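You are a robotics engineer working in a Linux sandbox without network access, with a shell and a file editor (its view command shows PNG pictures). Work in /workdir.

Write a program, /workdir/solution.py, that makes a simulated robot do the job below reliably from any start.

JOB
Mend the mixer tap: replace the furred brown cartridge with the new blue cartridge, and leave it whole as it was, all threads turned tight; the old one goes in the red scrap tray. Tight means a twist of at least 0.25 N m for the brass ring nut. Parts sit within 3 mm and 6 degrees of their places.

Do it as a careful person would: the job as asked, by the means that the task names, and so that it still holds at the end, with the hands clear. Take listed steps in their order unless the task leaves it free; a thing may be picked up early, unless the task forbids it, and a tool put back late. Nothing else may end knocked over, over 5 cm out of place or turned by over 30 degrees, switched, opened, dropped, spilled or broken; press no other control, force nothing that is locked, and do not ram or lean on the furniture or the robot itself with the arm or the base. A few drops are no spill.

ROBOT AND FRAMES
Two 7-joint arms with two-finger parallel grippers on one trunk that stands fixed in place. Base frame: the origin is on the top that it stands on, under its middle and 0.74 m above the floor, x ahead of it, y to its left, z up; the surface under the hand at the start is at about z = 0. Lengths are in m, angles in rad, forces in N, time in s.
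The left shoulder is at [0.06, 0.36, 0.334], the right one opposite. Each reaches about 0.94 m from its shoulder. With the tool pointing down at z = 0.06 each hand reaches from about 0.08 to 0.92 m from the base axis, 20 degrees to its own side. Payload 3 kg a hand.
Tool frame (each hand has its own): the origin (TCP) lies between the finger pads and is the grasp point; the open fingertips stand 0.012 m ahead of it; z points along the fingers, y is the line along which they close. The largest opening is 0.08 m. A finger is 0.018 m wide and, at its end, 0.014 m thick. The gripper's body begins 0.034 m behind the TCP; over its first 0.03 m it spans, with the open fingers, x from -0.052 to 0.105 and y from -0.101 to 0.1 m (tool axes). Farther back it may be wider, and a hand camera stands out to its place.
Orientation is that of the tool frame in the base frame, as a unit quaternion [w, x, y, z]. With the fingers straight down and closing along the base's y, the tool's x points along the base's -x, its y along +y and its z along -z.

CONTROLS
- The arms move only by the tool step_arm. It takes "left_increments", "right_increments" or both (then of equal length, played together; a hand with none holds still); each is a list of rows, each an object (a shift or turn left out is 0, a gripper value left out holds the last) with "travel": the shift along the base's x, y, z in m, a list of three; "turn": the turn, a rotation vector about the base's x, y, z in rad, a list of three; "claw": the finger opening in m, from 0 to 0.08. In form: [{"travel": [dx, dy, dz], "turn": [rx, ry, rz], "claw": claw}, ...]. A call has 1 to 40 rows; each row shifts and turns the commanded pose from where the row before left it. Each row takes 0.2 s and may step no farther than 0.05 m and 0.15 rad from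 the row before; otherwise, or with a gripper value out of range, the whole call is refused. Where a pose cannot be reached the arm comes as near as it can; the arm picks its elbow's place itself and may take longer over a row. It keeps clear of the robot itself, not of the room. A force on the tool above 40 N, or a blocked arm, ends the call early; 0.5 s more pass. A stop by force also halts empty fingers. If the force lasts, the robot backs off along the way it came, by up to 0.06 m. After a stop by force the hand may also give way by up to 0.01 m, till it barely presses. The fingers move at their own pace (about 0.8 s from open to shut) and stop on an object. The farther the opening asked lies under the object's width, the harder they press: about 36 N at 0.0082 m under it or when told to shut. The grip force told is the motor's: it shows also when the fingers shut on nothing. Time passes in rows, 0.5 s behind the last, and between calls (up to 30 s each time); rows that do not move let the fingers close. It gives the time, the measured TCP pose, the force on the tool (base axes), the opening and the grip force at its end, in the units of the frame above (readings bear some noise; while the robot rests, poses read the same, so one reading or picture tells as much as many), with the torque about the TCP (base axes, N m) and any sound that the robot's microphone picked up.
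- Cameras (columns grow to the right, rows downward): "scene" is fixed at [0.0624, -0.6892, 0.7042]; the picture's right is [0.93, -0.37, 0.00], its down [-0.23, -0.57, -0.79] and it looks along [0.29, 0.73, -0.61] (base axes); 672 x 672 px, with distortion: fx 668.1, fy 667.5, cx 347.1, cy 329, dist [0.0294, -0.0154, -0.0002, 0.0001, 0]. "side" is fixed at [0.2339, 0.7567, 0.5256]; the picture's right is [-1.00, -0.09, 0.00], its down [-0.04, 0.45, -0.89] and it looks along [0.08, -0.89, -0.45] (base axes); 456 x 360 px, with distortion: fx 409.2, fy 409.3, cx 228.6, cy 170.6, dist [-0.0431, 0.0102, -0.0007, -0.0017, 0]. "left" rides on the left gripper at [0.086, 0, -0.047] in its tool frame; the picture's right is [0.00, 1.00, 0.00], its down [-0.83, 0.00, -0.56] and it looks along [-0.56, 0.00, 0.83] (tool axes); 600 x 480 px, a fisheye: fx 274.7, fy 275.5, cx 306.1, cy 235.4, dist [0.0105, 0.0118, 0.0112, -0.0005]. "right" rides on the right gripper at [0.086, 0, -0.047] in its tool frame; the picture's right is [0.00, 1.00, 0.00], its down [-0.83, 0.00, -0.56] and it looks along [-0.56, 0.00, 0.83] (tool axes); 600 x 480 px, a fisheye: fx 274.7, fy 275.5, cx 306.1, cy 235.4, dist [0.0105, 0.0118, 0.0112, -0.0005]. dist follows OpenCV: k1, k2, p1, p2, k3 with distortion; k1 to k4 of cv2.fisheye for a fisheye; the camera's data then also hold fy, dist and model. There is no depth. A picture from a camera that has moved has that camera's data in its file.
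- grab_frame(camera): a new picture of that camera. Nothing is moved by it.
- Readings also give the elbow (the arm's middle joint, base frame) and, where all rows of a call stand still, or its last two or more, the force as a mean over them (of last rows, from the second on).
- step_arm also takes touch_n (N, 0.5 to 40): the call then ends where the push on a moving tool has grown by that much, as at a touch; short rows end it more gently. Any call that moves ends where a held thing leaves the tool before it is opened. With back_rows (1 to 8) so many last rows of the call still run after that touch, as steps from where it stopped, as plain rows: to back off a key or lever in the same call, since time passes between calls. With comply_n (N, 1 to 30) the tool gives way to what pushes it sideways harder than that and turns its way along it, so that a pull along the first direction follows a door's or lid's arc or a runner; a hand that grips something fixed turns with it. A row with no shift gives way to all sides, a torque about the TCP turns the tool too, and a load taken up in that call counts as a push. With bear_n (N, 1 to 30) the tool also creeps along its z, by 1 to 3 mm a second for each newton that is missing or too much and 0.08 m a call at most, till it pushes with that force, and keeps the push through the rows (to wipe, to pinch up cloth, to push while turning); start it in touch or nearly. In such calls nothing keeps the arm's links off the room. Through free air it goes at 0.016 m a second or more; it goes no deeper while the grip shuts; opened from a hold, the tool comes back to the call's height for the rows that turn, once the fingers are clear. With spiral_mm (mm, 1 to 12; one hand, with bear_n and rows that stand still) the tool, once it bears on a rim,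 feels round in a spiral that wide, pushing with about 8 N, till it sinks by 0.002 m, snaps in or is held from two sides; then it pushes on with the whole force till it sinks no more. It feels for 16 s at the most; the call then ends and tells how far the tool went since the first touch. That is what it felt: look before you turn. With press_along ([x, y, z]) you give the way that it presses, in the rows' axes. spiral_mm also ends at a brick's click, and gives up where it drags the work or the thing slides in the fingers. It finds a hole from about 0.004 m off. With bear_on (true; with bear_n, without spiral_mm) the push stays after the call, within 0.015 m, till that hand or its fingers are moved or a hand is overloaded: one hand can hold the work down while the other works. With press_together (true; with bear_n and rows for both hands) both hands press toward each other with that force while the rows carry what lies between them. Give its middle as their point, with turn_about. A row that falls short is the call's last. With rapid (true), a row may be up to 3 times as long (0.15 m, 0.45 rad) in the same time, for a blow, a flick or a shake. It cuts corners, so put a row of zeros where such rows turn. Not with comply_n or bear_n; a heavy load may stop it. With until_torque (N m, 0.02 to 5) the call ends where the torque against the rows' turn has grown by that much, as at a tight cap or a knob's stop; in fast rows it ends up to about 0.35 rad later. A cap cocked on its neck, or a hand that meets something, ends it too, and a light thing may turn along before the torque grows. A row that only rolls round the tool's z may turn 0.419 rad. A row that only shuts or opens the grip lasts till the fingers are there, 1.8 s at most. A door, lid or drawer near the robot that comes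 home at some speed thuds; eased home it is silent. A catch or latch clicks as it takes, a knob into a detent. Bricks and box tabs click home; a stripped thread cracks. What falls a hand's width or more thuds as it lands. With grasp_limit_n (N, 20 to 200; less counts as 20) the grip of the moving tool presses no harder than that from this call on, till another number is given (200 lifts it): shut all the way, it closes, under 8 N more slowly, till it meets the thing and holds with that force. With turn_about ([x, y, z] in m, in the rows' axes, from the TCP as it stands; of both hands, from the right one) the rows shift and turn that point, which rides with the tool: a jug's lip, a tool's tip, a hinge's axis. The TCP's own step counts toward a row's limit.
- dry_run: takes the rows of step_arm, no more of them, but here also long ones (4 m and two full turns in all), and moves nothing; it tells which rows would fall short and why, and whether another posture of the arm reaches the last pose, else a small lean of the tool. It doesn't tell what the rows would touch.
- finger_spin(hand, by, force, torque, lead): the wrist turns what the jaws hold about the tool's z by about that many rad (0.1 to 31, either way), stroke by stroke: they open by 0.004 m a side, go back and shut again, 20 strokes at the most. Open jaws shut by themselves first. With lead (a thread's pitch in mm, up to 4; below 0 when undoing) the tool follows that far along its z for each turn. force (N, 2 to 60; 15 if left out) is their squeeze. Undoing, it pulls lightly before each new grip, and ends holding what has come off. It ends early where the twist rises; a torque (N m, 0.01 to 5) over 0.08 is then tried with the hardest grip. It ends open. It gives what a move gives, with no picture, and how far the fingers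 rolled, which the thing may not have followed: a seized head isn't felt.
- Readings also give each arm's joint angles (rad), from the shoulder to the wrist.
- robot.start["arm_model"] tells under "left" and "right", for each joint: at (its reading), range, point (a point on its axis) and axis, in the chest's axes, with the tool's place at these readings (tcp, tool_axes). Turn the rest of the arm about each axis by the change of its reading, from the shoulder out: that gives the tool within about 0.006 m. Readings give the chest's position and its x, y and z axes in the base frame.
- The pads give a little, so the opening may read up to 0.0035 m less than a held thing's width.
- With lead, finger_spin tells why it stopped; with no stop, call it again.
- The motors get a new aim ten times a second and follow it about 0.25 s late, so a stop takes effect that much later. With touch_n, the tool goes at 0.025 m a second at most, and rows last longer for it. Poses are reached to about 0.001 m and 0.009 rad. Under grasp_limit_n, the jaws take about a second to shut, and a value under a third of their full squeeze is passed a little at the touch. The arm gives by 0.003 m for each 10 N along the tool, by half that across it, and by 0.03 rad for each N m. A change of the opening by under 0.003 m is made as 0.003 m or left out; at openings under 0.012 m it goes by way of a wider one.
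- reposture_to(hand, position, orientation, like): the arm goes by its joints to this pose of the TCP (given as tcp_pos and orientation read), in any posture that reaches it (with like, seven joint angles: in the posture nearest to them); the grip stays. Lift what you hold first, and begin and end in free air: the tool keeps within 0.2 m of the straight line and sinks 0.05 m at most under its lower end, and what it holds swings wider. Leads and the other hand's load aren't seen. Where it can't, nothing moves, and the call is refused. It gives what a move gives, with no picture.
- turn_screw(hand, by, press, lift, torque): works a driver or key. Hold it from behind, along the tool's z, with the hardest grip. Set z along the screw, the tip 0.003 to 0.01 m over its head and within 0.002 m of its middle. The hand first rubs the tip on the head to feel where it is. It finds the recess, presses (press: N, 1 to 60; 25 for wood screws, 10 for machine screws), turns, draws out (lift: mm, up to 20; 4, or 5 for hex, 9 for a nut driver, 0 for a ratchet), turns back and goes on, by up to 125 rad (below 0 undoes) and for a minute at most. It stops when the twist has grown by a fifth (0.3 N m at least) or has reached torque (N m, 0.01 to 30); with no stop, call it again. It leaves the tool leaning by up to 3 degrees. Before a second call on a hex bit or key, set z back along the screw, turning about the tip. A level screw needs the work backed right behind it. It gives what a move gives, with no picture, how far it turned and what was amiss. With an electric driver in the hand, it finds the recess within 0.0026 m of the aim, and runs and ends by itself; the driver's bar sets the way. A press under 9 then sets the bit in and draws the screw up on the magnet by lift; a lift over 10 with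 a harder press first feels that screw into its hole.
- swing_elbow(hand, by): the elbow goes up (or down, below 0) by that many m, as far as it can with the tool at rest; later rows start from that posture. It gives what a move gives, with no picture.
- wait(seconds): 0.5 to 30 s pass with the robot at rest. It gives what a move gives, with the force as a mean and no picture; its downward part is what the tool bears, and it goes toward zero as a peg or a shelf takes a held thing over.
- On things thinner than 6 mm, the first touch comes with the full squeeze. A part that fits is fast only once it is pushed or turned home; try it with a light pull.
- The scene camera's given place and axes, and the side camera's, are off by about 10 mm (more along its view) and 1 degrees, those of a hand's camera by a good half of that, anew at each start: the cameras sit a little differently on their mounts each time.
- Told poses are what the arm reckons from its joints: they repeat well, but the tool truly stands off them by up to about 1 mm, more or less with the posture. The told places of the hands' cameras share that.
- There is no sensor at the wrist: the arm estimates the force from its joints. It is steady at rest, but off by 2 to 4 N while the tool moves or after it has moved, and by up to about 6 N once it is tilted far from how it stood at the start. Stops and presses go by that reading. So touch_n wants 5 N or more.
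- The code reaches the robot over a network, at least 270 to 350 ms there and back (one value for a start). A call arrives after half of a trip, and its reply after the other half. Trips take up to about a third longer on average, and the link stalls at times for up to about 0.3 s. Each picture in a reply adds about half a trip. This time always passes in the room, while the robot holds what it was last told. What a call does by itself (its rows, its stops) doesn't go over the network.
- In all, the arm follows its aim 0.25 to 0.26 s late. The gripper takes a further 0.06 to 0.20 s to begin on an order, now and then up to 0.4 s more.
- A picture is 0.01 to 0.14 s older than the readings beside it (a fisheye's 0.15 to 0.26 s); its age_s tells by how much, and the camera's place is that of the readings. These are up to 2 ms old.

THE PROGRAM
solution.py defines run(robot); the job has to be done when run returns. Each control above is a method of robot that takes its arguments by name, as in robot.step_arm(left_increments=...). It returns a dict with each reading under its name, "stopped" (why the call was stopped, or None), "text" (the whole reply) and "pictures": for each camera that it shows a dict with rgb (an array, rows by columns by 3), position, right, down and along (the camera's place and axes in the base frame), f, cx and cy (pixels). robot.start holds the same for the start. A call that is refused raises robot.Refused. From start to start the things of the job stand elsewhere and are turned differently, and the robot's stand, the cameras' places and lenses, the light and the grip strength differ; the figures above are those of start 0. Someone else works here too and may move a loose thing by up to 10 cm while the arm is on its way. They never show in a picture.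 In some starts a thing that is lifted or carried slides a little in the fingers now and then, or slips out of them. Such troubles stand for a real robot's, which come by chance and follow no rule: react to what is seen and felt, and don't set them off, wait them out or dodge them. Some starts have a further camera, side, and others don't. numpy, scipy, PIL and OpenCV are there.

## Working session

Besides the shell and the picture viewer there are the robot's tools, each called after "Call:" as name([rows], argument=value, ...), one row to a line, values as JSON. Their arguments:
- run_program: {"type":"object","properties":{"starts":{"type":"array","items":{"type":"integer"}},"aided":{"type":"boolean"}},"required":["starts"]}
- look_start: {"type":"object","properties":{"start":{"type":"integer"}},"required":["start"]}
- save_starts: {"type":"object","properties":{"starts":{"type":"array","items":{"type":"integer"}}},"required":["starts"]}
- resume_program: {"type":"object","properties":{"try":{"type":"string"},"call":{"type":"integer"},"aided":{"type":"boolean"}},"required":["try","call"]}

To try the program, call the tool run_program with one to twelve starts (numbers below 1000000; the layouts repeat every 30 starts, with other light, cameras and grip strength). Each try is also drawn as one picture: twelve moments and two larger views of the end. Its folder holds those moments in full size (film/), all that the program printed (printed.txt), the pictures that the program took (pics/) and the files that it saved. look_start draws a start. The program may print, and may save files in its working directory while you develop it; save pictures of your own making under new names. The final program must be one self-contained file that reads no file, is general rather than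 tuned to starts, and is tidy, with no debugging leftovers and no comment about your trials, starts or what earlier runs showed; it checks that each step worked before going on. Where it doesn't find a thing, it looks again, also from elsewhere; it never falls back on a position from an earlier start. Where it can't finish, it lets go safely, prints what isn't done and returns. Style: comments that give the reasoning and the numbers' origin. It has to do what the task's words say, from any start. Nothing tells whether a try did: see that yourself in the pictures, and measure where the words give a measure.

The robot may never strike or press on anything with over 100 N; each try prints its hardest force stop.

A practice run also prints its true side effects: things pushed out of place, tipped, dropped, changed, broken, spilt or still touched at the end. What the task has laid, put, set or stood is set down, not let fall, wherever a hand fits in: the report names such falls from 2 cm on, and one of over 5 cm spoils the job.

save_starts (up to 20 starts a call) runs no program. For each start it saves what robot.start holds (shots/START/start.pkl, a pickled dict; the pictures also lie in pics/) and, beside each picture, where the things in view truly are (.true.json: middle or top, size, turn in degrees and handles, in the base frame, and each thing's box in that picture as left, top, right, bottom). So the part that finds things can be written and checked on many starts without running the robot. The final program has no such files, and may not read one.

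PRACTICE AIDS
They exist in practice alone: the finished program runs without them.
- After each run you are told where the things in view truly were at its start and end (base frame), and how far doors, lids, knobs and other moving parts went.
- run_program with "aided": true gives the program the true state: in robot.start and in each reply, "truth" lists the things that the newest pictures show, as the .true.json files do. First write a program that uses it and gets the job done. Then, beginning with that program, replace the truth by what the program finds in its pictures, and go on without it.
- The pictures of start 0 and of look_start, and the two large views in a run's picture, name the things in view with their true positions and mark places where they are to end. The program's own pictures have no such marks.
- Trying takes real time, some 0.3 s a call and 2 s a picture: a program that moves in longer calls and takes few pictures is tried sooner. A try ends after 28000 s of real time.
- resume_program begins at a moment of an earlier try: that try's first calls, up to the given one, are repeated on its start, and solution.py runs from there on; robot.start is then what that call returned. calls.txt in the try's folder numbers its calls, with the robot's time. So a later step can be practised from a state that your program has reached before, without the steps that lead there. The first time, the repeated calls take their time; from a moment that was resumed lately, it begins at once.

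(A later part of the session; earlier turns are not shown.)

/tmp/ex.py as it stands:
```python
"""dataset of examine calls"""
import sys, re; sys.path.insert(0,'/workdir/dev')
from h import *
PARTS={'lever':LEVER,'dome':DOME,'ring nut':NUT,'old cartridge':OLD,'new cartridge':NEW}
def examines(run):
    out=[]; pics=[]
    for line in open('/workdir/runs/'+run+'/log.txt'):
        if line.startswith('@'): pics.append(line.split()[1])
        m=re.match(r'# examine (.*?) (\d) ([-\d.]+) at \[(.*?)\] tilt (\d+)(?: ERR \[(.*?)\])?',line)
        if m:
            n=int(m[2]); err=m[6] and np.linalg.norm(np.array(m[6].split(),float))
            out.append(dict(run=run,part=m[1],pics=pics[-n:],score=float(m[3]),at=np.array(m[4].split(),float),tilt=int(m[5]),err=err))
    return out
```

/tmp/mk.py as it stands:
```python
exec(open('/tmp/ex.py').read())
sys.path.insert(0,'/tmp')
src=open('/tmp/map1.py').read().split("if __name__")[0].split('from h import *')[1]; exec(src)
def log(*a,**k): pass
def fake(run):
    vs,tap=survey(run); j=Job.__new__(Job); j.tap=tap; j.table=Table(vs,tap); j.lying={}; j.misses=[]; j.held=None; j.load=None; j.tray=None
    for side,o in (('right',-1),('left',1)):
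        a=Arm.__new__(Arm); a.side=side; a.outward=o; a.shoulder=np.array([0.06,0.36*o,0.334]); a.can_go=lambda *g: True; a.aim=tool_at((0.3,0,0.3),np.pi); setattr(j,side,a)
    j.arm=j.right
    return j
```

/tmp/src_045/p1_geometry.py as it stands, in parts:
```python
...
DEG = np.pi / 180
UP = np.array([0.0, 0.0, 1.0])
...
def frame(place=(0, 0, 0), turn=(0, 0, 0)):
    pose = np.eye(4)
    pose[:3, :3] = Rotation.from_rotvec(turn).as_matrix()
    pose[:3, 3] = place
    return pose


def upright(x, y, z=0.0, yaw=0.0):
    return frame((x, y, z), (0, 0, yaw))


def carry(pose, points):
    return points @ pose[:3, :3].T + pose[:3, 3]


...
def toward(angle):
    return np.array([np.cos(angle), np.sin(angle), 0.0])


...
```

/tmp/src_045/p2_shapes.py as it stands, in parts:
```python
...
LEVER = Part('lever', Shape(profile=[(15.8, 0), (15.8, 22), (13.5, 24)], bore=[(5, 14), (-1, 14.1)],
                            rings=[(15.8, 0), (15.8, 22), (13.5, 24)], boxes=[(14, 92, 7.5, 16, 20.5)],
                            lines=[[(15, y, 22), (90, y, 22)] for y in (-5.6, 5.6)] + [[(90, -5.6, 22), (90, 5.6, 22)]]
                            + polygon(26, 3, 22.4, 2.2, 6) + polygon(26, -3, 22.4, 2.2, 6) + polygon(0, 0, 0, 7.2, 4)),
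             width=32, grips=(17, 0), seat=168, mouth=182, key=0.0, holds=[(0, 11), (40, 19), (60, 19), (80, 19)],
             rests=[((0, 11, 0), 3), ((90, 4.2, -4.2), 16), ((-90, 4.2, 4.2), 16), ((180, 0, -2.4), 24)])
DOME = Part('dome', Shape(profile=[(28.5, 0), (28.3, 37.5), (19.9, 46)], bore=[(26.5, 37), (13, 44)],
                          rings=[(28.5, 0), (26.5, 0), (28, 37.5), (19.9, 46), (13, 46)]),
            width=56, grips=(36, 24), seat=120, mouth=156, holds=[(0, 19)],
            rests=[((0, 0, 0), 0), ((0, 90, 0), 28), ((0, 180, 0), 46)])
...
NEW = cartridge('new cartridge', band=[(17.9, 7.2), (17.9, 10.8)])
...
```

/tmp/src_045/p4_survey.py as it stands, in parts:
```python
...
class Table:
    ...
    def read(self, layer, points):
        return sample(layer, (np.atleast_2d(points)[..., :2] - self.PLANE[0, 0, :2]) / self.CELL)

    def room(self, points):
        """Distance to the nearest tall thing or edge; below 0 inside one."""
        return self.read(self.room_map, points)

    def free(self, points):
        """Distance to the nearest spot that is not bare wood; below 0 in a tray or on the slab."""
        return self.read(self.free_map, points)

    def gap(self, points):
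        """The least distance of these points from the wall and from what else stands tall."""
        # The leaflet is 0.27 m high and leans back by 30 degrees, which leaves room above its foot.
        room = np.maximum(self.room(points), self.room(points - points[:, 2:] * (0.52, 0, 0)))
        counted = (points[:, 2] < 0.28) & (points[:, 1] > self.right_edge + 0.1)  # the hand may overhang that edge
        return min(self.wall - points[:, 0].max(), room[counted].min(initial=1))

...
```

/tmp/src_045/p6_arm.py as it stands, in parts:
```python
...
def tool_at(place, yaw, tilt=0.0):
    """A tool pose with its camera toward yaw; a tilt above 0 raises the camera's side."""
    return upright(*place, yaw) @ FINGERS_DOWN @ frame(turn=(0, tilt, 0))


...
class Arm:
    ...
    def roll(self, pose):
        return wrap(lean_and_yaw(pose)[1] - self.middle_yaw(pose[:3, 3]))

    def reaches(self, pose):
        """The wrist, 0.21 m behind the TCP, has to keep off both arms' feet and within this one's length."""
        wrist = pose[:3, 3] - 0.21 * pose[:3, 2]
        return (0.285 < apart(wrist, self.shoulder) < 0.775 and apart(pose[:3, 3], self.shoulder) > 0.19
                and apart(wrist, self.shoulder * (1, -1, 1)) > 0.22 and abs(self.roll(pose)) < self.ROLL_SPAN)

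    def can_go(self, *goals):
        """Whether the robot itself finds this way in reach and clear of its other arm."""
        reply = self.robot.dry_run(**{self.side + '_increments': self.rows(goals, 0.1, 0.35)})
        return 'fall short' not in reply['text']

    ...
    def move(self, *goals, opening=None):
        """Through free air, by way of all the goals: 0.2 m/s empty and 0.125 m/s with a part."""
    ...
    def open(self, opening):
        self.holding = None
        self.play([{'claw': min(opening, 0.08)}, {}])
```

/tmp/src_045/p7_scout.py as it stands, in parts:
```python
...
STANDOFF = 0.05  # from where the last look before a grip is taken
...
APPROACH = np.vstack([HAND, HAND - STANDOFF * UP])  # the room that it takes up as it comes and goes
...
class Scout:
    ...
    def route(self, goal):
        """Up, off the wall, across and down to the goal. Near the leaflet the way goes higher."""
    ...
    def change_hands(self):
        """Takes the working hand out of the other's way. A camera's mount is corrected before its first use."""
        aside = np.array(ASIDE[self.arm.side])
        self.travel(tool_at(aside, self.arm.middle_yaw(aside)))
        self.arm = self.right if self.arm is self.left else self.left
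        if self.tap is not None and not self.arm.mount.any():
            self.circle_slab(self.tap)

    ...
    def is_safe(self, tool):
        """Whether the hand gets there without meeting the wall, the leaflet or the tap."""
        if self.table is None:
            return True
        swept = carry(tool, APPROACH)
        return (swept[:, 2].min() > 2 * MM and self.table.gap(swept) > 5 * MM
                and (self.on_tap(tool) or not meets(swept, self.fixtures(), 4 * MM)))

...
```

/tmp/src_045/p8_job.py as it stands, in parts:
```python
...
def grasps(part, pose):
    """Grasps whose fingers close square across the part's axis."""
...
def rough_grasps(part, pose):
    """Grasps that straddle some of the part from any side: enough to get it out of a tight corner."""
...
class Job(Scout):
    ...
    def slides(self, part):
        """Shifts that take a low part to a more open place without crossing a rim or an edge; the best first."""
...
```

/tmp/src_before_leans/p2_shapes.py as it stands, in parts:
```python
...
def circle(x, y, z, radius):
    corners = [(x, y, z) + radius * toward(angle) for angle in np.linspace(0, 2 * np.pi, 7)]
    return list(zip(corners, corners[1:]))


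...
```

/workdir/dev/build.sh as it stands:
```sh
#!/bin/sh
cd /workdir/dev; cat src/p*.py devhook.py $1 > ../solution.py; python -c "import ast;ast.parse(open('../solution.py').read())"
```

Call:
run_program(starts=[106,107,108,109,164,165,166,167], aided=true)

```text
start 106: the program ran to its end; ended at 606 s after 371 calls; force stops 0; side effects: none; picture: runs/045_start106/film.png
truly, at the start (base frame, m): spare mixer tap middle [0.25, 0.092, 0.069], turned -79.0 degrees; blue cartridge middle [0.346, 0.325, 0.039], turned -90.0 degrees; chrome dome middle [0.239, 0.146, 0.143], turned -79.0 degrees; chrome lever middle [0.247, 0.109, 0.18], turned -79.0 degrees; tap scrap top [0.363, -0.2, 0.004], turned -112.0 degrees; mixer tap leaflet middle [0.608, 0.272, 0.133], turned -85.0 degrees; white spares tray middle [0.348, 0.325, 0.007], turned -90.0 degrees
truly, at the end (base frame, m): spare mixer tap middle [0.25, 0.093, 0.069], turned -79.0 degrees; blue cartridge middle [0.238, 0.146, 0.147], turned -79.0 degrees; chrome dome middle [0.239, 0.146, 0.143], turned -65.0 degrees; chrome lever middle [0.247, 0.109, 0.18], turned -79.0 degrees; furred brown cartridge middle [0.363, -0.199, 0.039], turned -90.0 degrees; tap scrap top [0.363, -0.2, 0.004], turned -112.0 degrees; red scrap tray middle [0.363, -0.2, 0.013], turned -112.0 degrees; folded teal t-shirt middle [0.183, 0.871, 0.03], turned -89.0 degrees; folded teal t-shirt middle [0.189, 0.876, 0.01], turned -91.0 degrees
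The tap is mended.

start 107: the program ran to its end; ended at 1241 s after 504 calls; force stops 0; side effects: none; picture: runs/045_start107/film.png
truly, at the start (base frame, m): spare mixer tap middle [0.272, -0.124, 0.069], turned -16.0 degrees; blue cartridge middle [0.296, 0.125, 0.039], turned -90.0 degrees; chrome dome middle [0.22, -0.11, 0.143], turned -16.0 degrees; chrome lever middle [0.256, -0.12, 0.18], turned -16.0 degrees; tap scrap top [0.349, -0.411, 0.004], turned -117.0 degrees; red scrap tray middle [0.349, -0.411, 0.013], turned -117.0 degrees; mixer tap leaflet middle [0.551, 0.093, 0.133], turned -84.0 degrees
truly, at the end (base frame, m): spare mixer tap middle [0.272, -0.124, 0.069], turned -16.0 degrees; blue cartridge middle [0.296, 0.125, 0.039], turned -90.0 degrees; brass ring nut middle [0.22, -0.11, 0.142], turned -16.0 degrees; chrome dome middle [0.138, -0.214, 0.023], turned 92.0 degrees; chrome lever middle [0.487, -0.282, 0.008], turned 57.0 degrees; furred brown cartridge middle [0.219, -0.111, 0.147], turned -16.0 degrees; tap scrap top [0.349, -0.411, 0.004], turned -117.0 degrees; white spares tray middle [0.298, 0.125, 0.007], turned -90.0 degrees; red scrap tray middle [0.349, -0.411, 0.013], turned -117.0 degrees
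Setback: the part slipped out of the fingers.
Setback: the part slipped out of the fingers.
Setback: the dome is out of reach.
Setback: the dome is out of reach.
Setback: the dome is out of reach.
Setback: the dome is out of reach.
Setback: the dome is out of reach.
Setback: the dome is out of reach.
Setback: the dome is out of reach.
Setback: the dome is out of reach.
Setback: the dome is out of reach.
Giving up: trying again has not helped. Not done: take off the dome; unscrew the ring nut; put the old cartridge in the red tray; fit the new cartridge; screw the ring nut tight; fit the dome; fit the lever; see that the old cartridge is still in the tray.

start 108: the program ran to its end; ended at 702 s after 445 calls; force stops 0; side effects: none; picture: runs/045_start108/film.png
truly, at the start (base frame, m): spare mixer tap middle [0.26, -0.02, 0.069], turned -63.0 degrees; blue cartridge middle [0.246, 0.225, 0.039], turned -90.0 degrees; chrome dome middle [0.235, 0.028, 0.143], turned -63.0 degrees; chrome lever middle [0.252, -0.006, 0.18], turned -63.0 degrees; tap scrap top [0.264, -0.307, 0.004], turned -76.0 degrees; mixer tap leaflet middle [0.531, 0.218, 0.133], turned -89.0 degrees
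truly, at the end (base frame, m): spare mixer tap middle [0.26, -0.02, 0.069], turned -63.0 degrees; blue cartridge middle [0.234, 0.027, 0.147], turned -63.0 degrees; chrome dome middle [0.235, 0.028, 0.143], turned -10.0 degrees; chrome lever middle [0.252, -0.006, 0.18], turned -63.0 degrees; furred brown cartridge middle [0.287, -0.305, 0.039], turned -60.0 degrees; tap scrap top [0.264, -0.307, 0.004], turned -76.0 degrees; red scrap tray middle [0.264, -0.307, 0.013], turned -76.0 degrees; folded teal t-shirt middle [0.083, 0.771, 0.03], turned -89.0 degrees; folded teal t-shirt middle [0.089, 0.776, 0.01], turned -91.0 degrees
Setback: the part slipped out of the fingers.
Setback: the part slipped out of the fingers.
The tap is mended.

start 109: the program ran to its end; ended at 2176 s after 641 calls; force stops 7, the hardest at 40 N; side effects: none; picture: runs/045_start109/film.png
truly, at the start (base frame, m): spare mixer tap middle [0.259, 0.052, 0.069], turned -118.0 degrees; blue cartridge middle [0.296, 0.275, 0.039], turned -90.0 degrees; chrome dome middle [0.284, 0.101, 0.143], turned -118.0 degrees; chrome lever middle [0.266, 0.067, 0.18], turned -118.0 degrees; tap scrap top [0.308, -0.231, 0.004], turned -74.0 degrees
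truly, at the end (base frame, m): spare mixer tap middle [0.259, 0.052, 0.069], turned -118.0 degrees; blue cartridge middle [0.296, 0.275, 0.039], turned -90.0 degrees; chrome dome middle [0.284, 0.101, 0.143], turned -118.0 degrees; chrome lever middle [0.3, 0.013, 0.041], turned -128.0 degrees; tap scrap top [0.308, -0.231, 0.004], turned -74.0 degrees; mixer tap leaflet middle [0.539, 0.187, 0.133], turned -95.0 degrees; folded teal t-shirt middle [0.133, 0.821, 0.03], turned -89.0 degrees; folded teal t-shirt middle [0.139, 0.826, 0.01], turned -91.0 degrees; red scrap tray middle [0.308, -0.231, 0.013], turned -74.0 degrees
Setback: the part slipped out of the fingers.
Setback: the lever is out of reach.
Setback: the lever is out of reach.
Giving up: picture cap. Not done: take off the lever; take off the dome; unscrew the ring nut; put the old cartridge in the red tray; fit the new cartridge; screw the ring nut tight; fit the dome; fit the lever; see that the old cartridge is still in the tray.

start 164: the program ran to its end; ended at 1130 s after 561 calls; force stops 0; side effects: none; picture: runs/045_start164/film.png
truly, at the start (base frame, m): spare mixer tap middle [0.232, 0.066, 0.069], turned -100.0 degrees; blue cartridge middle [0.296, 0.275, 0.039], turned -90.0 degrees; chrome dome middle [0.242, 0.12, 0.143], turned -100.0 degrees; chrome lever middle [0.235, 0.083, 0.18], turned -100.0 degrees; tap scrap top [0.302, -0.202, 0.004], turned -83.0 degrees; mixer tap leaflet middle [0.556, 0.226, 0.133], turned -97.0 degrees; red scrap tray middle [0.302, -0.202, 0.013], turned -83.0 degrees
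truly, at the end (base frame, m): spare mixer tap middle [0.232, 0.066, 0.069], turned -100.0 degrees; blue cartridge middle [0.24, 0.12, 0.147], turned -100.0 degrees; chrome dome middle [0.241, 0.12, 0.143], turned -66.0 degrees; chrome lever middle [0.235, 0.082, 0.18], turned -100.0 degrees; furred brown cartridge middle [0.304, -0.204, 0.039], turned 32.0 degrees; tap scrap top [0.302, -0.202, 0.004], turned -83.0 degrees; red scrap tray middle [0.302, -0.202, 0.013], turned -83.0 degrees; folded teal t-shirt middle [0.133, 0.821, 0.03], turned -89.0 degrees; folded teal t-shirt middle [0.139, 0.826, 0.01], turned -91.0 degrees
Setback: the part slipped out of the fingers.
Setback: the ring nut is no longer where it was.
The tap is mended.

start 165: the program ran to its end; ended at 1440 s after 714 calls; force stops 1, the hardest at 40 N; side effects: none; picture: runs/045_start165/film.png
truly, at the start (base frame, m): spare mixer tap middle [0.319, -0.11, 0.069], turned -123.0 degrees; blue cartridge middle [0.296, 0.125, 0.039], turned -90.0 degrees; chrome dome middle [0.349, -0.064, 0.143], turned -123.0 degrees; chrome lever middle [0.328, -0.096, 0.18], turned -123.0 degrees; tap scrap top [0.31, -0.406, 0.004], turned -92.0 degrees; mixer tap leaflet middle [0.58, 0.057, 0.133], turned -89.0 degrees; white spares tray middle [0.298, 0.125, 0.007], turned -90.0 degrees
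truly, at the end (base frame, m): spare mixer tap middle [0.321, -0.107, 0.069], turned -122.0 degrees; blue cartridge middle [0.348, -0.06, 0.147], turned -121.0 degrees; chrome dome middle [0.35, -0.061, 0.143], turned 22.0 degrees; chrome lever middle [0.329, -0.092, 0.18], turned -123.0 degrees; furred brown cartridge middle [0.311, -0.407, 0.039], turned 30.0 degrees; tap scrap top [0.31, -0.406, 0.004], turned -92.0 degrees; red scrap tray middle [0.31, -0.406, 0.013], turned -92.0 degrees
Setback: the part slipped out of the fingers.
Setback: the part slipped out of the fingers.
Setback: the dome is no longer where it was.
Setback: the dome is no longer where it was.
Setback: the ring nut is no longer where it was.
The tap is mended.

start 166: the program ran to its end; ended at 983 s after 544 calls; force stops 0; side effects: none; picture: runs/045_start166/film.png
truly, at the start (base frame, m): spare mixer tap middle [0.25, 0.092, 0.069], turned -79.0 degrees; blue cartridge middle [0.346, 0.325, 0.039], turned -90.0 degrees; chrome dome middle [0.239, 0.146, 0.143], turned -79.0 degrees; chrome lever middle [0.247, 0.109, 0.18], turned -79.0 degrees; tap scrap top [0.363, -0.2, 0.004], turned -112.0 degrees; mixer tap leaflet middle [0.608, 0.272, 0.133], turned -85.0 degrees; white spares tray middle [0.348, 0.325, 0.007], turned -90.0 degrees
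truly, at the end (base frame, m): spare mixer tap middle [0.25, 0.093, 0.069], turned -79.0 degrees; blue cartridge middle [0.237, 0.146, 0.147], turned -78.0 degrees; chrome dome middle [0.239, 0.146, 0.143], turned -134.0 degrees; chrome lever middle [0.247, 0.109, 0.18], turned -79.0 degrees; furred brown cartridge middle [0.361, -0.199, 0.039], turned -79.0 degrees; tap scrap top [0.363, -0.2, 0.004], turned -112.0 degrees; red scrap tray middle [0.363, -0.2, 0.013], turned -112.0 degrees; folded teal t-shirt middle [0.183, 0.871, 0.03], turned -89.0 degrees; folded teal t-shirt middle [0.189, 0.876, 0.01], turned -91.0 degrees
Setback: the part slipped out of the fingers.
Setback: the part slipped out of the fingers.
Setback: the part slipped out of the fingers.
Setback: the part slipped out of the fingers.
The tap is mended.

start 167: the program ran to its end; ended at 2454 s after 1246 calls; force stops 0; side effects: none; picture: runs/045_start167/film.png
truly, at the start (base frame, m): spare mixer tap middle [0.272, -0.124, 0.069], turned -16.0 degrees; blue cartridge middle [0.296, 0.125, 0.039], turned -90.0 degrees; chrome dome middle [0.22, -0.11, 0.143], turned -16.0 degrees; chrome lever middle [0.256, -0.12, 0.18], turned -16.0 degrees; tap scrap top [0.349, -0.411, 0.004], turned -117.0 degrees; mixer tap leaflet middle [0.551, 0.093, 0.133], turned -84.0 degrees; red scrap tray middle [0.349, -0.411, 0.013], turned -117.0 degrees; white spares tray middle [0.298, 0.125, 0.007], turned -90.0 degrees
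truly, at the end (base frame, m): spare mixer tap middle [0.272, -0.124, 0.069], turned -16.0 degrees; blue cartridge middle [0.218, -0.111, 0.147], turned -16.0 degrees; brass ring nut middle [0.22, -0.11, 0.142], turned 116.0 degrees; chrome dome middle [0.22, -0.11, 0.143], turned 37.0 degrees; chrome lever middle [0.256, -0.12, 0.18], turned -16.0 degrees; furred brown cartridge middle [0.35, -0.409, 0.039], turned -159.0 degrees; tap scrap top [0.349, -0.411, 0.004], turned -117.0 degrees; red scrap tray middle [0.349, -0.411, 0.013], turned -117.0 degrees
Setback: the part slipped out of the fingers.
Setback: the part slipped out of the fingers.
Setback: the ring nut is out of reach.
Setback: the part slipped out of the fingers.
Setback: the part slipped out of the fingers.
The tap is mended.
```

```bash
cd /workdir; grep -nE '^# (STEP|DROP|TROUB|grasp|placing|mount|cheapest|drag|examine|see)|heard|out of reach|40 N|overload' runs/045_start109/log.txt | sed -E 's/; the commanded.*//' | cut -c1-230 | head -70
```

```text
3:# STEP prepare new cartridge
30:# mount right [ 9.2564  2.459   1.1682 -1.7366 -2.8724 -7.7807]
49:# examine new cartridge 4 0.41 at [0.297 0.275 0.04 ] tilt 0 ERR [0.4 0.4 0.4] dyaw -1.3 truetilt 0
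51:# STEP lay_aside lever
60:[111.3] r p=[0.2846 0.1007 0.2053] yaw=-117.7 lean=[ 0.1 -0.1] F=[ 0.3  1.2 -0.5] Tz=-0.06 w=0.0315 g=35 j7=0.07 heard: pop
61:# cheapest (np.float64(1.36), 'tilt', 0)
62:# placing [ 0.46 -0.21  0.  ] lean 0
65:[116.7] r p=[ 0.3549 -0.0235  0.215 ] yaw=-160.5 lean=[ 0.  -0.1] F=[0.4 0.  0.4] Tz=0.11 w=0.0433 g=0 j7=0.48 heard: thud
66:# DROP lever
68:# TROUBLE the part slipped out of the fingers
86:# examine lever 4 0.05 at [0.271 0.071 0.176] tilt 5 ERR [-10.3  52.6 135.3] dyaw 15.1 truetilt 11
105:# examine lever 4 0.27 at [0.281 0.019 0.041] tilt 10 ERR [ 0.3  0.6 -0. ] dyaw 0.3 truetilt 11
106:# cheapest False
107:# drag right [ 0.026 -0.015  0.   ] tilt -30
111:# see lever 0.29 at [0.282 0.018 0.041] tilt 10 ERR [ 0.6 -0.5 -0. ] dyaw 1.9 truetilt 11
136:# examine lever 4 0.24 at [0.285 0.01  0.042] tilt 11 ERR [0.4 0.7 0.9] dyaw 0.5 truetilt 11
137:# cheapest False
138:# drag right [0.029  0.0078 0.    ] tilt -30
142:# see lever 0.24 at [0.287 0.008 0.042] tilt 11 ERR [ 1.7 -0.7  0.9] dyaw 0.9 truetilt 11
163:[419.8] r p=[0.2864 0.0939 0.1478] yaw=17.5 lean=[-0.1  0.3] F=[0.6 0.3 2.7] Tz=0.05 w=0.0801 g=0 j7=-2.39 stops so far: 1, the hardest at 40 N | stopped in row 10 (right hand): the force on the tool passed its limit at 40 N (
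164:[421.6] r p=[0.2868 0.0933 0.2495] yaw=17.4 lean=[-0.1  0.2] F=[-0.1 -0.9 -0.8] Tz=-0.02 w=0.0801 g=0 j7=-2.34 stops so far: 1, the hardest at 40 N
165:[427.6] r p=[0.2495 0.091  0.2498] yaw=179.8 lean=[-0.1 -0.2] F=[ 1.4 -0.7  0.5] Tz=0.14 w=0.0801 g=0 j7=1.18 stops so far: 1, the hardest at 40 N
168:[459.4] r p=[0.2495 0.091  0.2498] yaw=179.9 lean=[-0.1 -0.1] F=[ 1.3 -0.5  0.5] Tz=0.16 w=0.0801 g=0 j7=1.18 stops so far: 1, the hardest at 40 N
169:[460.9] r p=[0.2895 0.09   0.1888] yaw=-174.0 lean=[-0.1 -0. ] F=[ 0.3 -0.9  2.7] Tz=0.23 w=0.0801 g=0 j7=0.99 stops so far: 1, the hardest at 40 N
171:[462.9] r p=[0.2889 0.0893 0.2497] yaw=-174.2 lean=[-0.  0.] F=[-0.1 -1.   0.3] Tz=-0.13 w=0.0801 g=0 j7=1.00 stops so far: 1, the hardest at 40 N
172:[465.1] r p=[ 0.3075 -0.0444  0.1388] yaw=-143.5 lean=[0.  0.4] F=[-0.4 -0.7  1.5] Tz=0.12 w=0.0801 g=0 j7=0.27 stops so far: 1, the hardest at 40 N
174:[467.5] r p=[ 0.3071 -0.0439  0.2497] yaw=-143.6 lean=[0.2 0.2] F=[-0.9  0.9 -0.1] Tz=0.01 w=0.0801 g=0 j7=0.31 stops so far: 1, the hardest at 40 N
175:[471.8] r p=[ 0.3411 -0.0124  0.1382] yaw=-33.7 lean=[ 0.1 -0. ] F=[0.3 0.1 1.2] Tz=0.13 w=0.0801 g=0 j7=-1.70 stops so far: 1, the hardest at 40 N
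177:[474.1] r p=[ 0.3411 -0.0123  0.2501] yaw=-33.8 lean=[ 0.1 -0.1] F=[ 0.5 -0.2 -0.7] Tz=0.07 w=0.0801 g=0 j7=-1.57 stops so far: 1, the hardest at 40 N
178:[476.8] r p=[0.2959 0.091  0.189 ] yaw=16.3 lean=[-0.1 -0. ] F=[ 0.8 -0.8  1.9] Tz=0.14 w=0.0801 g=0 j7=-2.38 stops so far: 1, the hardest at 40 N
181:# examine lever 4 0.3 at [0.301 0.014 0.041] tilt 10 ERR [0.6 0.5 0.1] dyaw 0.1 truetilt 11
182:# cheapest False
183:[491.4] r p=[0.296  0.0902 0.249 ] yaw=16.2 lean=[-0.1 -0. ] F=[1.1 0.6 1. ] Tz=0.07 w=0.0801 g=0 j7=-2.33 stops so far: 1, the hardest at 40 N
184:[497.2] r p=[ 0.3798 -0.5794  0.4204] yaw=-169.6 lean=[ 0.1 -0.1] F=[-0.6  0.2  0. ] Tz=0.15 w=0.0801 g=0 j7=-0.44 stops so far: 1, the hardest at 40 N
185:[498.5] l p=[0.2404 0.8799 0.4203] yaw=-154.1 lean=[0.1 0.1] F=[ 2.2 -0.9  0.6] Tz=0.00 w=0.0801 g=0 j7=-0.54 stops so far: 1, the hardest at 40 N
186:[506.0] l p=[0.3215 0.0669 0.2498] yaw=-28.5 lean=[ 0.1 -0. ] F=[ 0.7 -0.9 -0.8] Tz=0.04 w=0.0801 g=0 j7=-2.53 stops so far: 1, the hardest at 40 N
188:[507.9] l p=[0.3214 0.0672 0.25  ] yaw=-28.5 lean=[ 0.1 -0.1] F=[ 0.9 -0.9 -0.9] Tz=0.03 w=0.0801 g=0 j7=-2.53 stops so far: 1, the hardest at 40 N
189:[509.9] l p=[0.2214 0.098  0.3098] yaw=7.5 lean=[ 0.  -0.2] F=[ 1.  -0.2 -0.6] Tz=0.03 w=0.0801 g=0 j7=-1.78 stops so far: 1, the hardest at 40 N
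191:[511.8] l p=[0.2213 0.0979 0.3097] yaw=7.5 lean=[ 0.1 -0.1] F=[ 0.9  0.  -0.6] Tz=0.03 w=0.0801 g=0 j7=-1.78 stops so far: 1, the hardest at 40 N
192:[514.0] l p=[0.2825 0.0136 0.2491] yaw=54.9 lean=[-0.2 -0.1] F=[ 2.  -0.2 -0.9] Tz=0.11 w=0.0801 g=0 j7=-1.11 stops so far: 1, the hardest at 40 N
194:[516.0] l p=[0.2826 0.0135 0.2504] yaw=54.8 lean=[-0.3 -0.3] F=[ 2.1 -0.2 -1.4] Tz=0.07 w=0.0801 g=0 j7=-1.11 stops so far: 1, the hardest at 40 N
195:[518.5] l p=[0.2825 0.1176 0.3103] yaw=110.6 lean=[-0.3  0. ] F=[ 2.1 -0.1 -0.4] Tz=0.01 w=0.0801 g=0 j7=-0.31 stops so far: 1, the hardest at 40 N
197:[520.5] l p=[0.2825 0.1175 0.3103] yaw=110.5 lean=[-0.3  0. ] F=[ 2.1 -0.3 -0.2] Tz=0.02 w=0.0801 g=0 j7=-0.31 stops so far: 1, the hardest at 40 N
198:[522.4] l p=[0.2206 0.0329 0.2503] yaw=140.4 lean=[ 0.2 -0.2] F=[2.9 0.3 0.4] Tz=0.15 w=0.0801 g=0 j7=0.36 stops so far: 1, the hardest at 40 N
200:[524.4] l p=[0.2207 0.0329 0.2503] yaw=140.2 lean=[ 0.1 -0.1] F=[2.8 0.3 0.3] Tz=0.15 w=0.0801 g=0 j7=0.36 stops so far: 1, the hardest at 40 N
201:[527.0] l p=[0.3211 0.0662 0.31  ] yaw=-158.4 lean=[-0.2  0.1] F=[ 1.2 -0.9 -0.4] Tz=-0.06 w=0.0801 g=0 j7=1.14 stops so far: 1, the hardest at 40 N
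203:# mount left [ -0.0616   1.7662  -1.337  -13.8668   7.7183  -3.3702]
204:[532.2] l p=[0.3209 0.0661 0.31  ] yaw=-158.6 lean=[-0.2  0.1] F=[ 1.2 -1.1 -0.5] Tz=-0.05 w=0.0801 g=0 j7=1.14 stops so far: 1, the hardest at 40 N
205:[533.9] l p=[0.3005 0.0135 0.2507] yaw=-179.8 lean=[ 0.2 -0.1] F=[ 1.7 -1.1 -0.9] Tz=0.18 w=0.0801 g=0 j7=0.91 stops so far: 1, the hardest at 40 N
208:[565.8] l p=[0.3006 0.0137 0.2508] yaw=-179.7 lean=[ 0.1 -0.1] F=[ 1.8 -1.1 -0.6] Tz=0.18 w=0.0801 g=0 j7=0.92 stops so far: 1, the hardest at 40 N
209:[572.7] l p=[ 0.3011 -0.0406  0.1404] yaw=-35.5 lean=[ 0.2 -0.2] F=[-0.2 -1.3 -0.8] Tz=0.04 w=0.0801 g=0 j7=-2.73 stops so far: 1, the hardest at 40 N
211:[575.0] l p=[ 0.3003 -0.0403  0.2504] yaw=-35.5 lean=[ 0.  -0.3] F=[ 1.9 -1.2  1.5] Tz=-0.07 w=0.0801 g=0 j7=-2.71 stops so far: 1, the hardest at 40 N
212:[577.2] l p=[0.3176 0.0929 0.1408] yaw=-5.2 lean=[-0.3  0. ] F=[ 1.2 -1.1  0.7] Tz=0.10 w=0.0801 g=0 j7=-2.40 stops so far: 1, the hardest at 40 N
214:[579.6] l p=[0.3173 0.0924 0.2503] yaw=-5.0 lean=[-0.4 -0.2] F=[ 1.  -1.4  0.5] Tz=0.01 w=0.0801 g=0 j7=-2.36 stops so far: 1, the hardest at 40 N
215:[585.5] l p=[0.3112 0.0923 0.1396] yaw=164.8 lean=[-0.2 -0.1] F=[ 0.1 -2.3  1.9] Tz=0.06 w=0.0801 g=0 j7=0.44 stops so far: 1, the hardest at 40 N
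217:[587.8] l p=[0.3107 0.0923 0.2502] yaw=164.8 lean=[-0.4 -0.2] F=[ 1.2 -1.4 -0.6] Tz=0.09 w=0.0801 g=0 j7=0.37 stops so far: 1, the hardest at 40 N
218:[590.3] l p=[ 0.2817 -0.0672  0.1407] yaw=174.5 lean=[-0.1  0.2] F=[ 2.3 -1.8 -1. ] Tz=0.02 w=0.0801 g=0 j7=1.13 stops so far: 1, the hardest at 40 N
222:# examine lever 4 0.27 at [0.3   0.014 0.041] tilt 10 ERR [0.3 0.6 0.1] dyaw -0.4 truetilt 11
223:# cheapest False
224:# TROUBLE the lever is out of reach
225:[623.8] l p=[ 0.282  -0.0662  0.1802] yaw=174.5 lean=[-0.2  0.1] F=[ 1.7 -2.5 -0.1] Tz=-0.05 w=0.0801 g=0 j7=1.03 stops so far: 1, the hardest at 40 N
226:[625.9] l p=[ 0.282  -0.0665  0.3388] yaw=174.5 lean=[0.  0.1] F=[ 2.2 -2.2 -1. ] Tz=0.04 w=0.0801 g=0 j7=0.86 stops so far: 1, the hardest at 40 N
227:[631.8] l p=[0.2413 0.881  0.4203] yaw=-153.8 lean=[0.2 0.1] F=[ 0.4 -1.5  0.5] Tz=0.06 w=0.0801 g=0 j7=-0.37 stops so far: 1, the hardest at 40 N
228:[633.1] r p=[ 0.3797 -0.5792  0.4203] yaw=-169.6 lean=[ 0.1 -0.1] F=[0.1 0.2 1. ] Tz=0.15 w=0.0801 g=0 j7=-0.44 stops so far: 1, the hardest at 40 N
229:[637.4] r p=[0.2996 0.0144 0.2499] yaw=-180.0 lean=[-0.1 -0. ] F=[-0.4 -1.   0.5] Tz=0.16 w=0.0801 g=0 j7=0.91 stops so far: 1, the hardest at 40 N
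232:[669.2] r p=[0.2996 0.0143 0.2499] yaw=179.9 lean=[0.  0.1] F=[-1.3 -1.2  0.5] Tz=0.17 w=0.0801 g=0 j7=0.90 stops so far: 1, the hardest at 40 N
233:[670.8] r p=[0.2789 0.0632 0.1936] yaw=167.3 lean=[ 0.3 -0. ] F=[ 0.6 -4.3 10.9] Tz=0.08 w=0.0796 g=0 j7=1.31 stops so far: 1, the hardest at 40 N
235:[673.0] r p=[0.2774 0.0628 0.2468] yaw=167.6 lean=[0.  0.1] F=[-1.1  0.7  0.1] Tz=0.07 w=0.0801 g=0 j7=1.25 stops so far: 1, the hardest at 40 N
236:[675.8] r p=[ 0.3025 -0.0405  0.1398] yaw=-143.0 lean=[ 0.  -0.1] F=[-0.7 -0.3  2.3] Tz=0.15 w=0.0801 g=0 j7=0.24 stops so far: 1, the hardest at 40 N
238:[678.1] r p=[ 0.302  -0.0403  0.2499] yaw=-143.0 lean=[ 0.3 -0.1] F=[ 0.2 -1.7  1.5] Tz=0.04 w=0.0801 g=0 j7=0.16 stops so far: 1, the hardest at 40 N
```

```bash
cd /workdir; grep -nE '^# (STEP|DROP|TROUB|grasp|placing|mount|cheapest|drag|examine|see)|heard|out of reach|40 N|overload' runs/045_start107/log.txt | sed -E 's/; the commanded.*//' | cut -c1-200 | head -40; awk '{print $4}' runs/045_start107/calls.txt | sort | uniq -c
```

```text
3:# STEP prepare new cartridge
30:# mount right [  1.9574  -0.8311 -11.8593  -8.2772  -4.1975  -1.2656]
49:# examine new cartridge 4 0.39 at [0.297 0.126 0.04 ] tilt 0 ERR [0.6 1.  0.1] dyaw -3.5 truetilt 0
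51:# STEP lay_aside lever
58:[108.4] r p=[ 0.2206 -0.1092  0.205 ] yaw=-15.5 lean=[-0.  -0.2] F=[-0.1 -0.1 -4.7] Tz=-0.04 w=0.0316 g=30 j7=-2.20 heard: pop
59:# cheapest (np.float64(1.2), 'tilt', 0)
60:# placing [ 0.46 -0.31  0.  ] lean 0
64:# DROP lever
66:# TROUBLE the part slipped out of the fingers
84:# examine lever 4 0.03 at [ 0.253 -0.1    0.19 ] tilt 12 ERR [ 22.8 128.  178.1] dyaw -143.0 truetilt 179
93:# examine lever 1 0.39 at [ 0.231 -0.228  0.011] tilt 177 ERR [ 0.7  0.2 -1.4] dyaw 1.1 truetilt 179
94:# cheapest (np.float64(47.1), 'tilt', 20)
95:# drag right [ 0.1559 -0.09    0.    ] tilt -30
99:# see lever 0.39 at [ 0.23  -0.227  0.011] tilt 177 ERR [ 0.2  0.9 -1.4] dyaw -0.7 truetilt 179
124:# examine lever 4 0.38 at [ 0.385 -0.317  0.012] tilt 179 ERR [ 1.1  0.  -0.3] dyaw 0.2 truetilt 179
125:# cheapest (np.float64(8.48), 'tilt', -20)
126:# grasp right (np.float64(0.054), False) skew 160
130:# see lever 0.3 at [ 0.384 -0.317  0.012] tilt 179 ERR [ 0.5 -0.3 -0.3] dyaw 1.6 truetilt 179
135:# cheapest (np.float64(9.25), 'tilt', 55)
136:# placing [ 0.46 -0.31  0.  ] lean 104
149:# see lever 0.26 at [ 0.487 -0.281  0.014] tilt 104 ERR [1.  0.5 0.7] dyaw -1.4 truetilt 90
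167:# examine lever 4 0.31 at [ 0.487 -0.281  0.012] tilt 89 ERR [ 1.1  0.1 -1.2] dyaw -0.2 truetilt 90
168:# cheapest (np.float64(3.37), 'tilt', -20)
169:# grasp right (np.float64(0.054), False) skew 69
173:# see lever 0.32 at [ 0.487 -0.28   0.012] tilt 89 ERR [ 1.1  1.  -1.2] dyaw -0.0 truetilt 90
179:# cheapest (np.float64(3.66), 'tilt', 41)
180:# placing [ 0.46 -0.31  0.  ] lean 27
192:# see lever 0.4 at [ 0.488 -0.281  0.008] tilt 11 ERR [ 1.5  1.  -0.5] dyaw 0.5 truetilt 11
210:# examine lever 4 0.37 at [ 0.488 -0.282  0.008] tilt 10 ERR [ 1.  -0.1  0.2] dyaw 0.0 truetilt 11
211:# STEP lay_aside dome
220:[534.8] r p=[ 0.2206 -0.1081  0.1564] yaw=-75.6 lean=[-0.   0.2] F=[-1.1  1.3  1.4] Tz=0.11 w=0.0560 g=30 j7=-0.34 heard: pop
222:# cheapest (np.float64(2.3), 'tilt', 0)
223:# placing [ 0.5  -0.43  0.  ] lean 0
227:# DROP dome
229:# TROUBLE the part slipped out of the fingers
247:# examine dome 4 0.12 at [ 0.22  -0.107  0.136] tilt 10 ERR [ 82.  106.5 113.2]  truetilt 180
260:# examine dome 1 0.41 at [ 0.138 -0.21   0.023] tilt 172 ERR [0.  4.3 0.2]  truetilt 180
261:# cheapest False
282:# mount left [ -0.8545  -5.5313 -13.4929   0.918   10.0285   7.1976]
294:# examine dome 2 0.48 at [ 0.138 -0.215  0.021] tilt 179 ERR [ 0.3 -0.9 -1.9]  truetilt 180
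    122 dry_run
    101 grab_frame
    281 step_arm
```

```bash
cd /workdir; grep -nE '^# (STEP|DROP|TROUB|grasp|placing|mount|cheapest|drag|examine|see)|heard|out of reach' runs/045_start107/log.txt | sed -E 's/; the commanded.*//' | cut -c1-200 | sed -n 40,60p; cat > /tmp/c1.py <<'EOF'
exec(open('/tmp/mk.py').read())
j=fake('045_start107'); print(j.tap[:3,3])
pose=upright(0.138,-0.214,0,0)@DOME.rests[2]
j.lying={LEVER:upright(0.52,-0.26,0,0),NEW:upright(0.296,0.125,0,0),DOME:pose}
print('room',j.table.room(pose[:3,3]),'free',j.table.free(pose[:3,3]))
for arm in (j.right,j.left):
    j.arm=arm
    G=list(grasps(DOME,pose))+list(rough_grasps(DOME,pose))
    r=[g for g in G if arm.reaches(g.tool)]; s=[g for g in r if j.is_safe(g.tool)]
    print(arm.side,len(G),len(r),len(s), max([j.table.gap(carry(g.tool,APPROACH)) for g in r],default=None), len(j.slides(DOME)))
im=np.dstack([np.clip(128+j.table.room_map*1500,0,255),np.clip(128+j.table.free_map*3000,0,255),(j.table.room_map>0)*100]).astype(np.uint8)
im=cv2.resize(im,None,fx=3,fy=3,interpolation=0); cv2.circle(im,(int((0.138+0.05)/0.005*3),int((0.85-0.214)/0.005*3)),16,(255,255,255),1)
cv2.imwrite('/tmp/a.png',im)
EOF
python /tmp/c1.py
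```

```text
294:# examine dome 2 0.48 at [ 0.138 -0.215  0.021] tilt 179 ERR [ 0.3 -0.9 -1.9]  truetilt 180
295:# cheapest False
296:# TROUBLE the dome is out of reach
307:# examine dome 1 0.39 at [ 0.137 -0.214  0.023] tilt 173 ERR [-0.7  0.1  0.2]  truetilt 180
308:# cheapest False
322:# examine dome 2 0.47 at [ 0.139 -0.215  0.021] tilt 179 ERR [ 0.7 -0.6 -2. ]  truetilt 180
323:# cheapest False
324:# TROUBLE the dome is out of reach
335:# examine dome 1 0.38 at [ 0.137 -0.214  0.023] tilt 174 ERR [-0.5  0.3  0.1]  truetilt 180
336:# cheapest False
350:# examine dome 2 0.45 at [ 0.139 -0.214  0.021] tilt 179 ERR [ 0.9 -0.5 -1.9]  truetilt 180
351:# cheapest False
352:# TROUBLE the dome is out of reach
363:# examine dome 1 0.31 at [ 0.138 -0.213  0.023] tilt 173 ERR [-0.2  0.9  0.2]  truetilt 180
364:# cheapest False
378:# examine dome 2 0.46 at [ 0.139 -0.214  0.021] tilt 179 ERR [ 0.8 -0.4 -1.8]  truetilt 180
379:# cheapest False
380:# TROUBLE the dome is out of reach
391:# examine dome 1 0.35 at [ 0.138 -0.214  0.023] tilt 173 ERR [-0.5  0.5  0.2]  truetilt 180
392:# cheapest False
406:# examine dome 2 0.45 at [ 0.139 -0.215  0.021] tilt 179 ERR [ 0.7 -0.6 -2.2]  truetilt 180
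[ 0.2203 -0.1085  0.    ]
room [0.0844] free [0.033]
right 1848 0 0 None 31
left 1848 372 0 0.052105874 31
```

View /tmp/a.png

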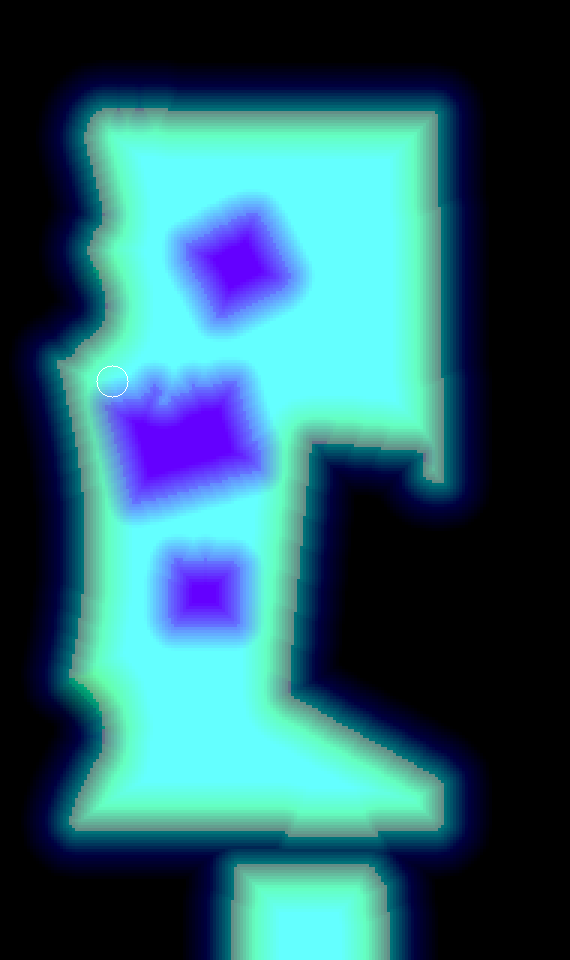

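```bash
cd /workdir/dev; cat > t7.py <<'EOF'
def run(robot):
    job = Job(robot); job.change_hands()
    a = job.right
    a.move(tool_at((0.35, -0.2, 0.25), np.pi))
    def table(a, foot, dists, bearings):
        for bearing in bearings:
            for d in dists:
                place = foot * (1, 1, 0) + d * toward(bearing * DEG) + 0.03 * UP
                line = []
                for way in (-45, 0, 45):       # where the wrist leans, from straight away from the foot
                    for lean in (0, 20, 40, 60):
                        if lean == 0 and way: continue
                        res = ''
                        for tilt, yaw in ((lean, bearing + way + 180), (-lean, bearing + way)):
                            tool = tool_at(place, yaw * DEG, tilt * DEG)
                            if abs(a.roll(tool)) > a.ROLL_SPAN or tilt < -45: res += '.'; continue
                            ok = a.can_go(*job.route(tool @ frame(-STANDOFF * UP)), tool)
                            res += ('Y' if a.reaches(tool) else 'y') if ok else ('N' if a.reaches(tool) else 'n')
                        line.append('%d/%d:%s' % (way, lean, res))
                print(a.side, 'bearing', bearing, 'd', d, ' '.join(line))
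    table(a, a.shoulder, (0.10, 0.13, 0.16, 0.19, 0.22), (0, 35, 65))
    job.change_hands(); job.left.move(tool_at((0.35, 0.1, 0.25), np.pi))
    table(job.left, a.shoulder, (0.10, 0.13, 0.16, 0.19), (35, 65, 90))
EOF
sh build.sh t7.py
```

```text
(no output)
```

Call:
run_program(starts=[107], aided=true)

```text
start 107: the program ran to its end; ended at 123 s after 306 calls; force stops 0; side effects: none; picture: runs/046_start107/film.png
truly, at the start (base frame, m): spare mixer tap middle [0.272, -0.124, 0.069], turned -16.0 degrees; blue cartridge middle [0.296, 0.125, 0.039], turned -90.0 degrees; chrome dome middle [0.22, -0.11, 0.143], turned -16.0 degrees; chrome lever middle [0.256, -0.12, 0.18], turned -16.0 degrees; tap scrap top [0.349, -0.411, 0.004], turned -117.0 degrees; red scrap tray middle [0.349, -0.411, 0.013], turned -117.0 degrees; mixer tap leaflet middle [0.551, 0.093, 0.133], turned -84.0 degrees
truly, at the end (base frame, m): spare mixer tap middle [0.272, -0.124, 0.069], turned -16.0 degrees; blue cartridge middle [0.296, 0.125, 0.039], turned -90.0 degrees; chrome dome middle [0.22, -0.11, 0.143], turned -16.0 degrees; chrome lever middle [0.256, -0.12, 0.18], turned -16.0 degrees; tap scrap top [0.349, -0.411, 0.004], turned -117.0 degrees; white spares tray middle [0.298, 0.125, 0.007], turned -90.0 degrees; mixer tap leaflet middle [0.551, 0.093, 0.133], turned -84.0 degrees; red scrap tray middle [0.349, -0.411, 0.013], turned -117.0 degrees
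. 0/20:Y. 0/40:Y. 0/60:Y. 45/20:y. 45/40:Y. 45/60:Y.
right bearing 35 d 0.1 -45/20:nn -45/40:nn -45/60:n. 0/0:n. 0/20:n. 0/40:n. 0/60:n. 45/20:n. 45/40:n. 45/60:n.
right bearing 35 d 0.13 -45/20:nn -45/40:nn -45/60:n. 0/0:n. 0/20:n. 0/40:n. 0/60:y. 45/20:n. 45/40:n. 45/60:n.
right bearing 35 d 0.16 -45/20:nn -45/40:yy -45/60:y. 0/0:n. 0/20:n. 0/40:y. 0/60:y. 45/20:n. 45/40:y. 45/60:y.
right bearing 35 d 0.19 -45/20:yy -45/40:yy -45/60:y. 0/0:n. 0/20:y. 0/40:y. 0/60:y. 45/20:y. 45/40:y. 45/60:y.
right bearing 35 d 0.22 -45/20:yy -45/40:YY -45/60:Y. 0/0:n. 0/20:Y. 0/40:Y. 0/60:Y. 45/20:y. 45/40:Y. 45/60:Y.
right bearing 65 d 0.1 -45/20:nn -45/40:nn -45/60:n. 0/0:n. 0/20:n. 0/40:n. 0/60:n. 45/20:n. 45/40:n. 45/60:n.
right bearing 65 d 0.13 -45/20:nn -45/40:nn -45/60:n. 0/0:n. 0/20:n. 0/40:n. 0/60:y. 45/20:n. 45/40:n. 45/60:n.
right bearing 65 d 0.16 -45/20:nn -45/40:yy -45/60:y. 0/0:n. 0/20:n. 0/40:y. 0/60:y. 45/20:n. 45/40:y. 45/60:n.
right bearing 65 d 0.19 -45/20:yy -45/40:yy -45/60:y. 0/0:n. 0/20:y. 0/40:y. 0/60:y. 45/20:y. 45/40:y. 45/60:n.
right bearing 65 d 0.22 -45/20:yy -45/40:YY -45/60:Y. 0/0:n. 0/20:Y. 0/40:Y. 0/60:Y. 45/20:y. 45/40:Y. 45/60:N.
left bearing 35 d 0.1 -45/20:nn -45/40:nn -45/60:N. 0/0:.n 0/20:.n 0/40:.N 0/60:.. 45/20:.n 45/40:.n 45/60:..
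left bearing 35 d 0.13 -45/20:nn -45/40:NN -45/60:N. 0/0:.n 0/20:.n 0/40:.Y 0/60:.. 45/20:.n 45/40:.N 45/60:..
left bearing 35 d 0.16 -45/20:ny -45/40:YY -45/60:Y. 0/0:.n 0/20:.Y 0/40:.Y 0/60:.. 45/20:.n 45/40:.Y 45/60:..
left bearing 35 d 0.19 -45/20:YY -45/40:YY -45/60:Y. 0/0:.y 0/20:.Y 0/40:.Y 0/60:.. 45/20:.Y 45/40:.Y 45/60:..
left bearing 65 d 0.1 -45/20:.n -45/40:.n -45/60:.. 0/0:.n 0/20:.n 0/40:.N 0/60:.. 45/20:nn 45/40:nn 45/60:N.
left bearing 65 d 0.13 -45/20:.n -45/40:.N -45/60:.. 0/0:.n 0/20:.n 0/40:.Y 0/60:.. 45/20:nn 45/40:NN 45/60:N.
left bearing 65 d 0.16 -45/20:.y -45/40:.Y -45/60:.. 0/0:.n 0/20:.Y 0/40:.Y 0/60:.. 45/20:nn 45/40:YY 45/60:N.
left bearing 65 d 0.19 -45/20:.Y -45/40:.Y -45/60:.. 0/0:.n 0/20:.Y 0/40:.Y 0/60:.. 45/20:YY 45/40:YY 45/60:Y.
left bearing 90 d 0.1 -45/20:.n -45/40:.n -45/60:.. 0/0:.n 0/20:.n 0/40:.N 0/60:.. 45/20:nn 45/40:nn 45/60:N.
left bearing 90 d 0.13 -45/20:.n -45/40:.N -45/60:.. 0/0:.n 0/20:.n 0/40:.N 0/60:.. 45/20:nn 45/40:NN 45/60:N.
left bearing 90 d 0.16 -45/20:.n -45/40:.Y -45/60:.. 0/0:.n 0/20:.N 0/40:.Y 0/60:.. 45/20:nn 45/40:NN 45/60:N.
left bearing 90 d 0.19 -45/20:.Y -45/40:.Y -45/60:.. 0/0:.n 0/20:.N 0/40:.N 0/60:.. 45/20:NN 45/40:NN 45/60:N.
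```

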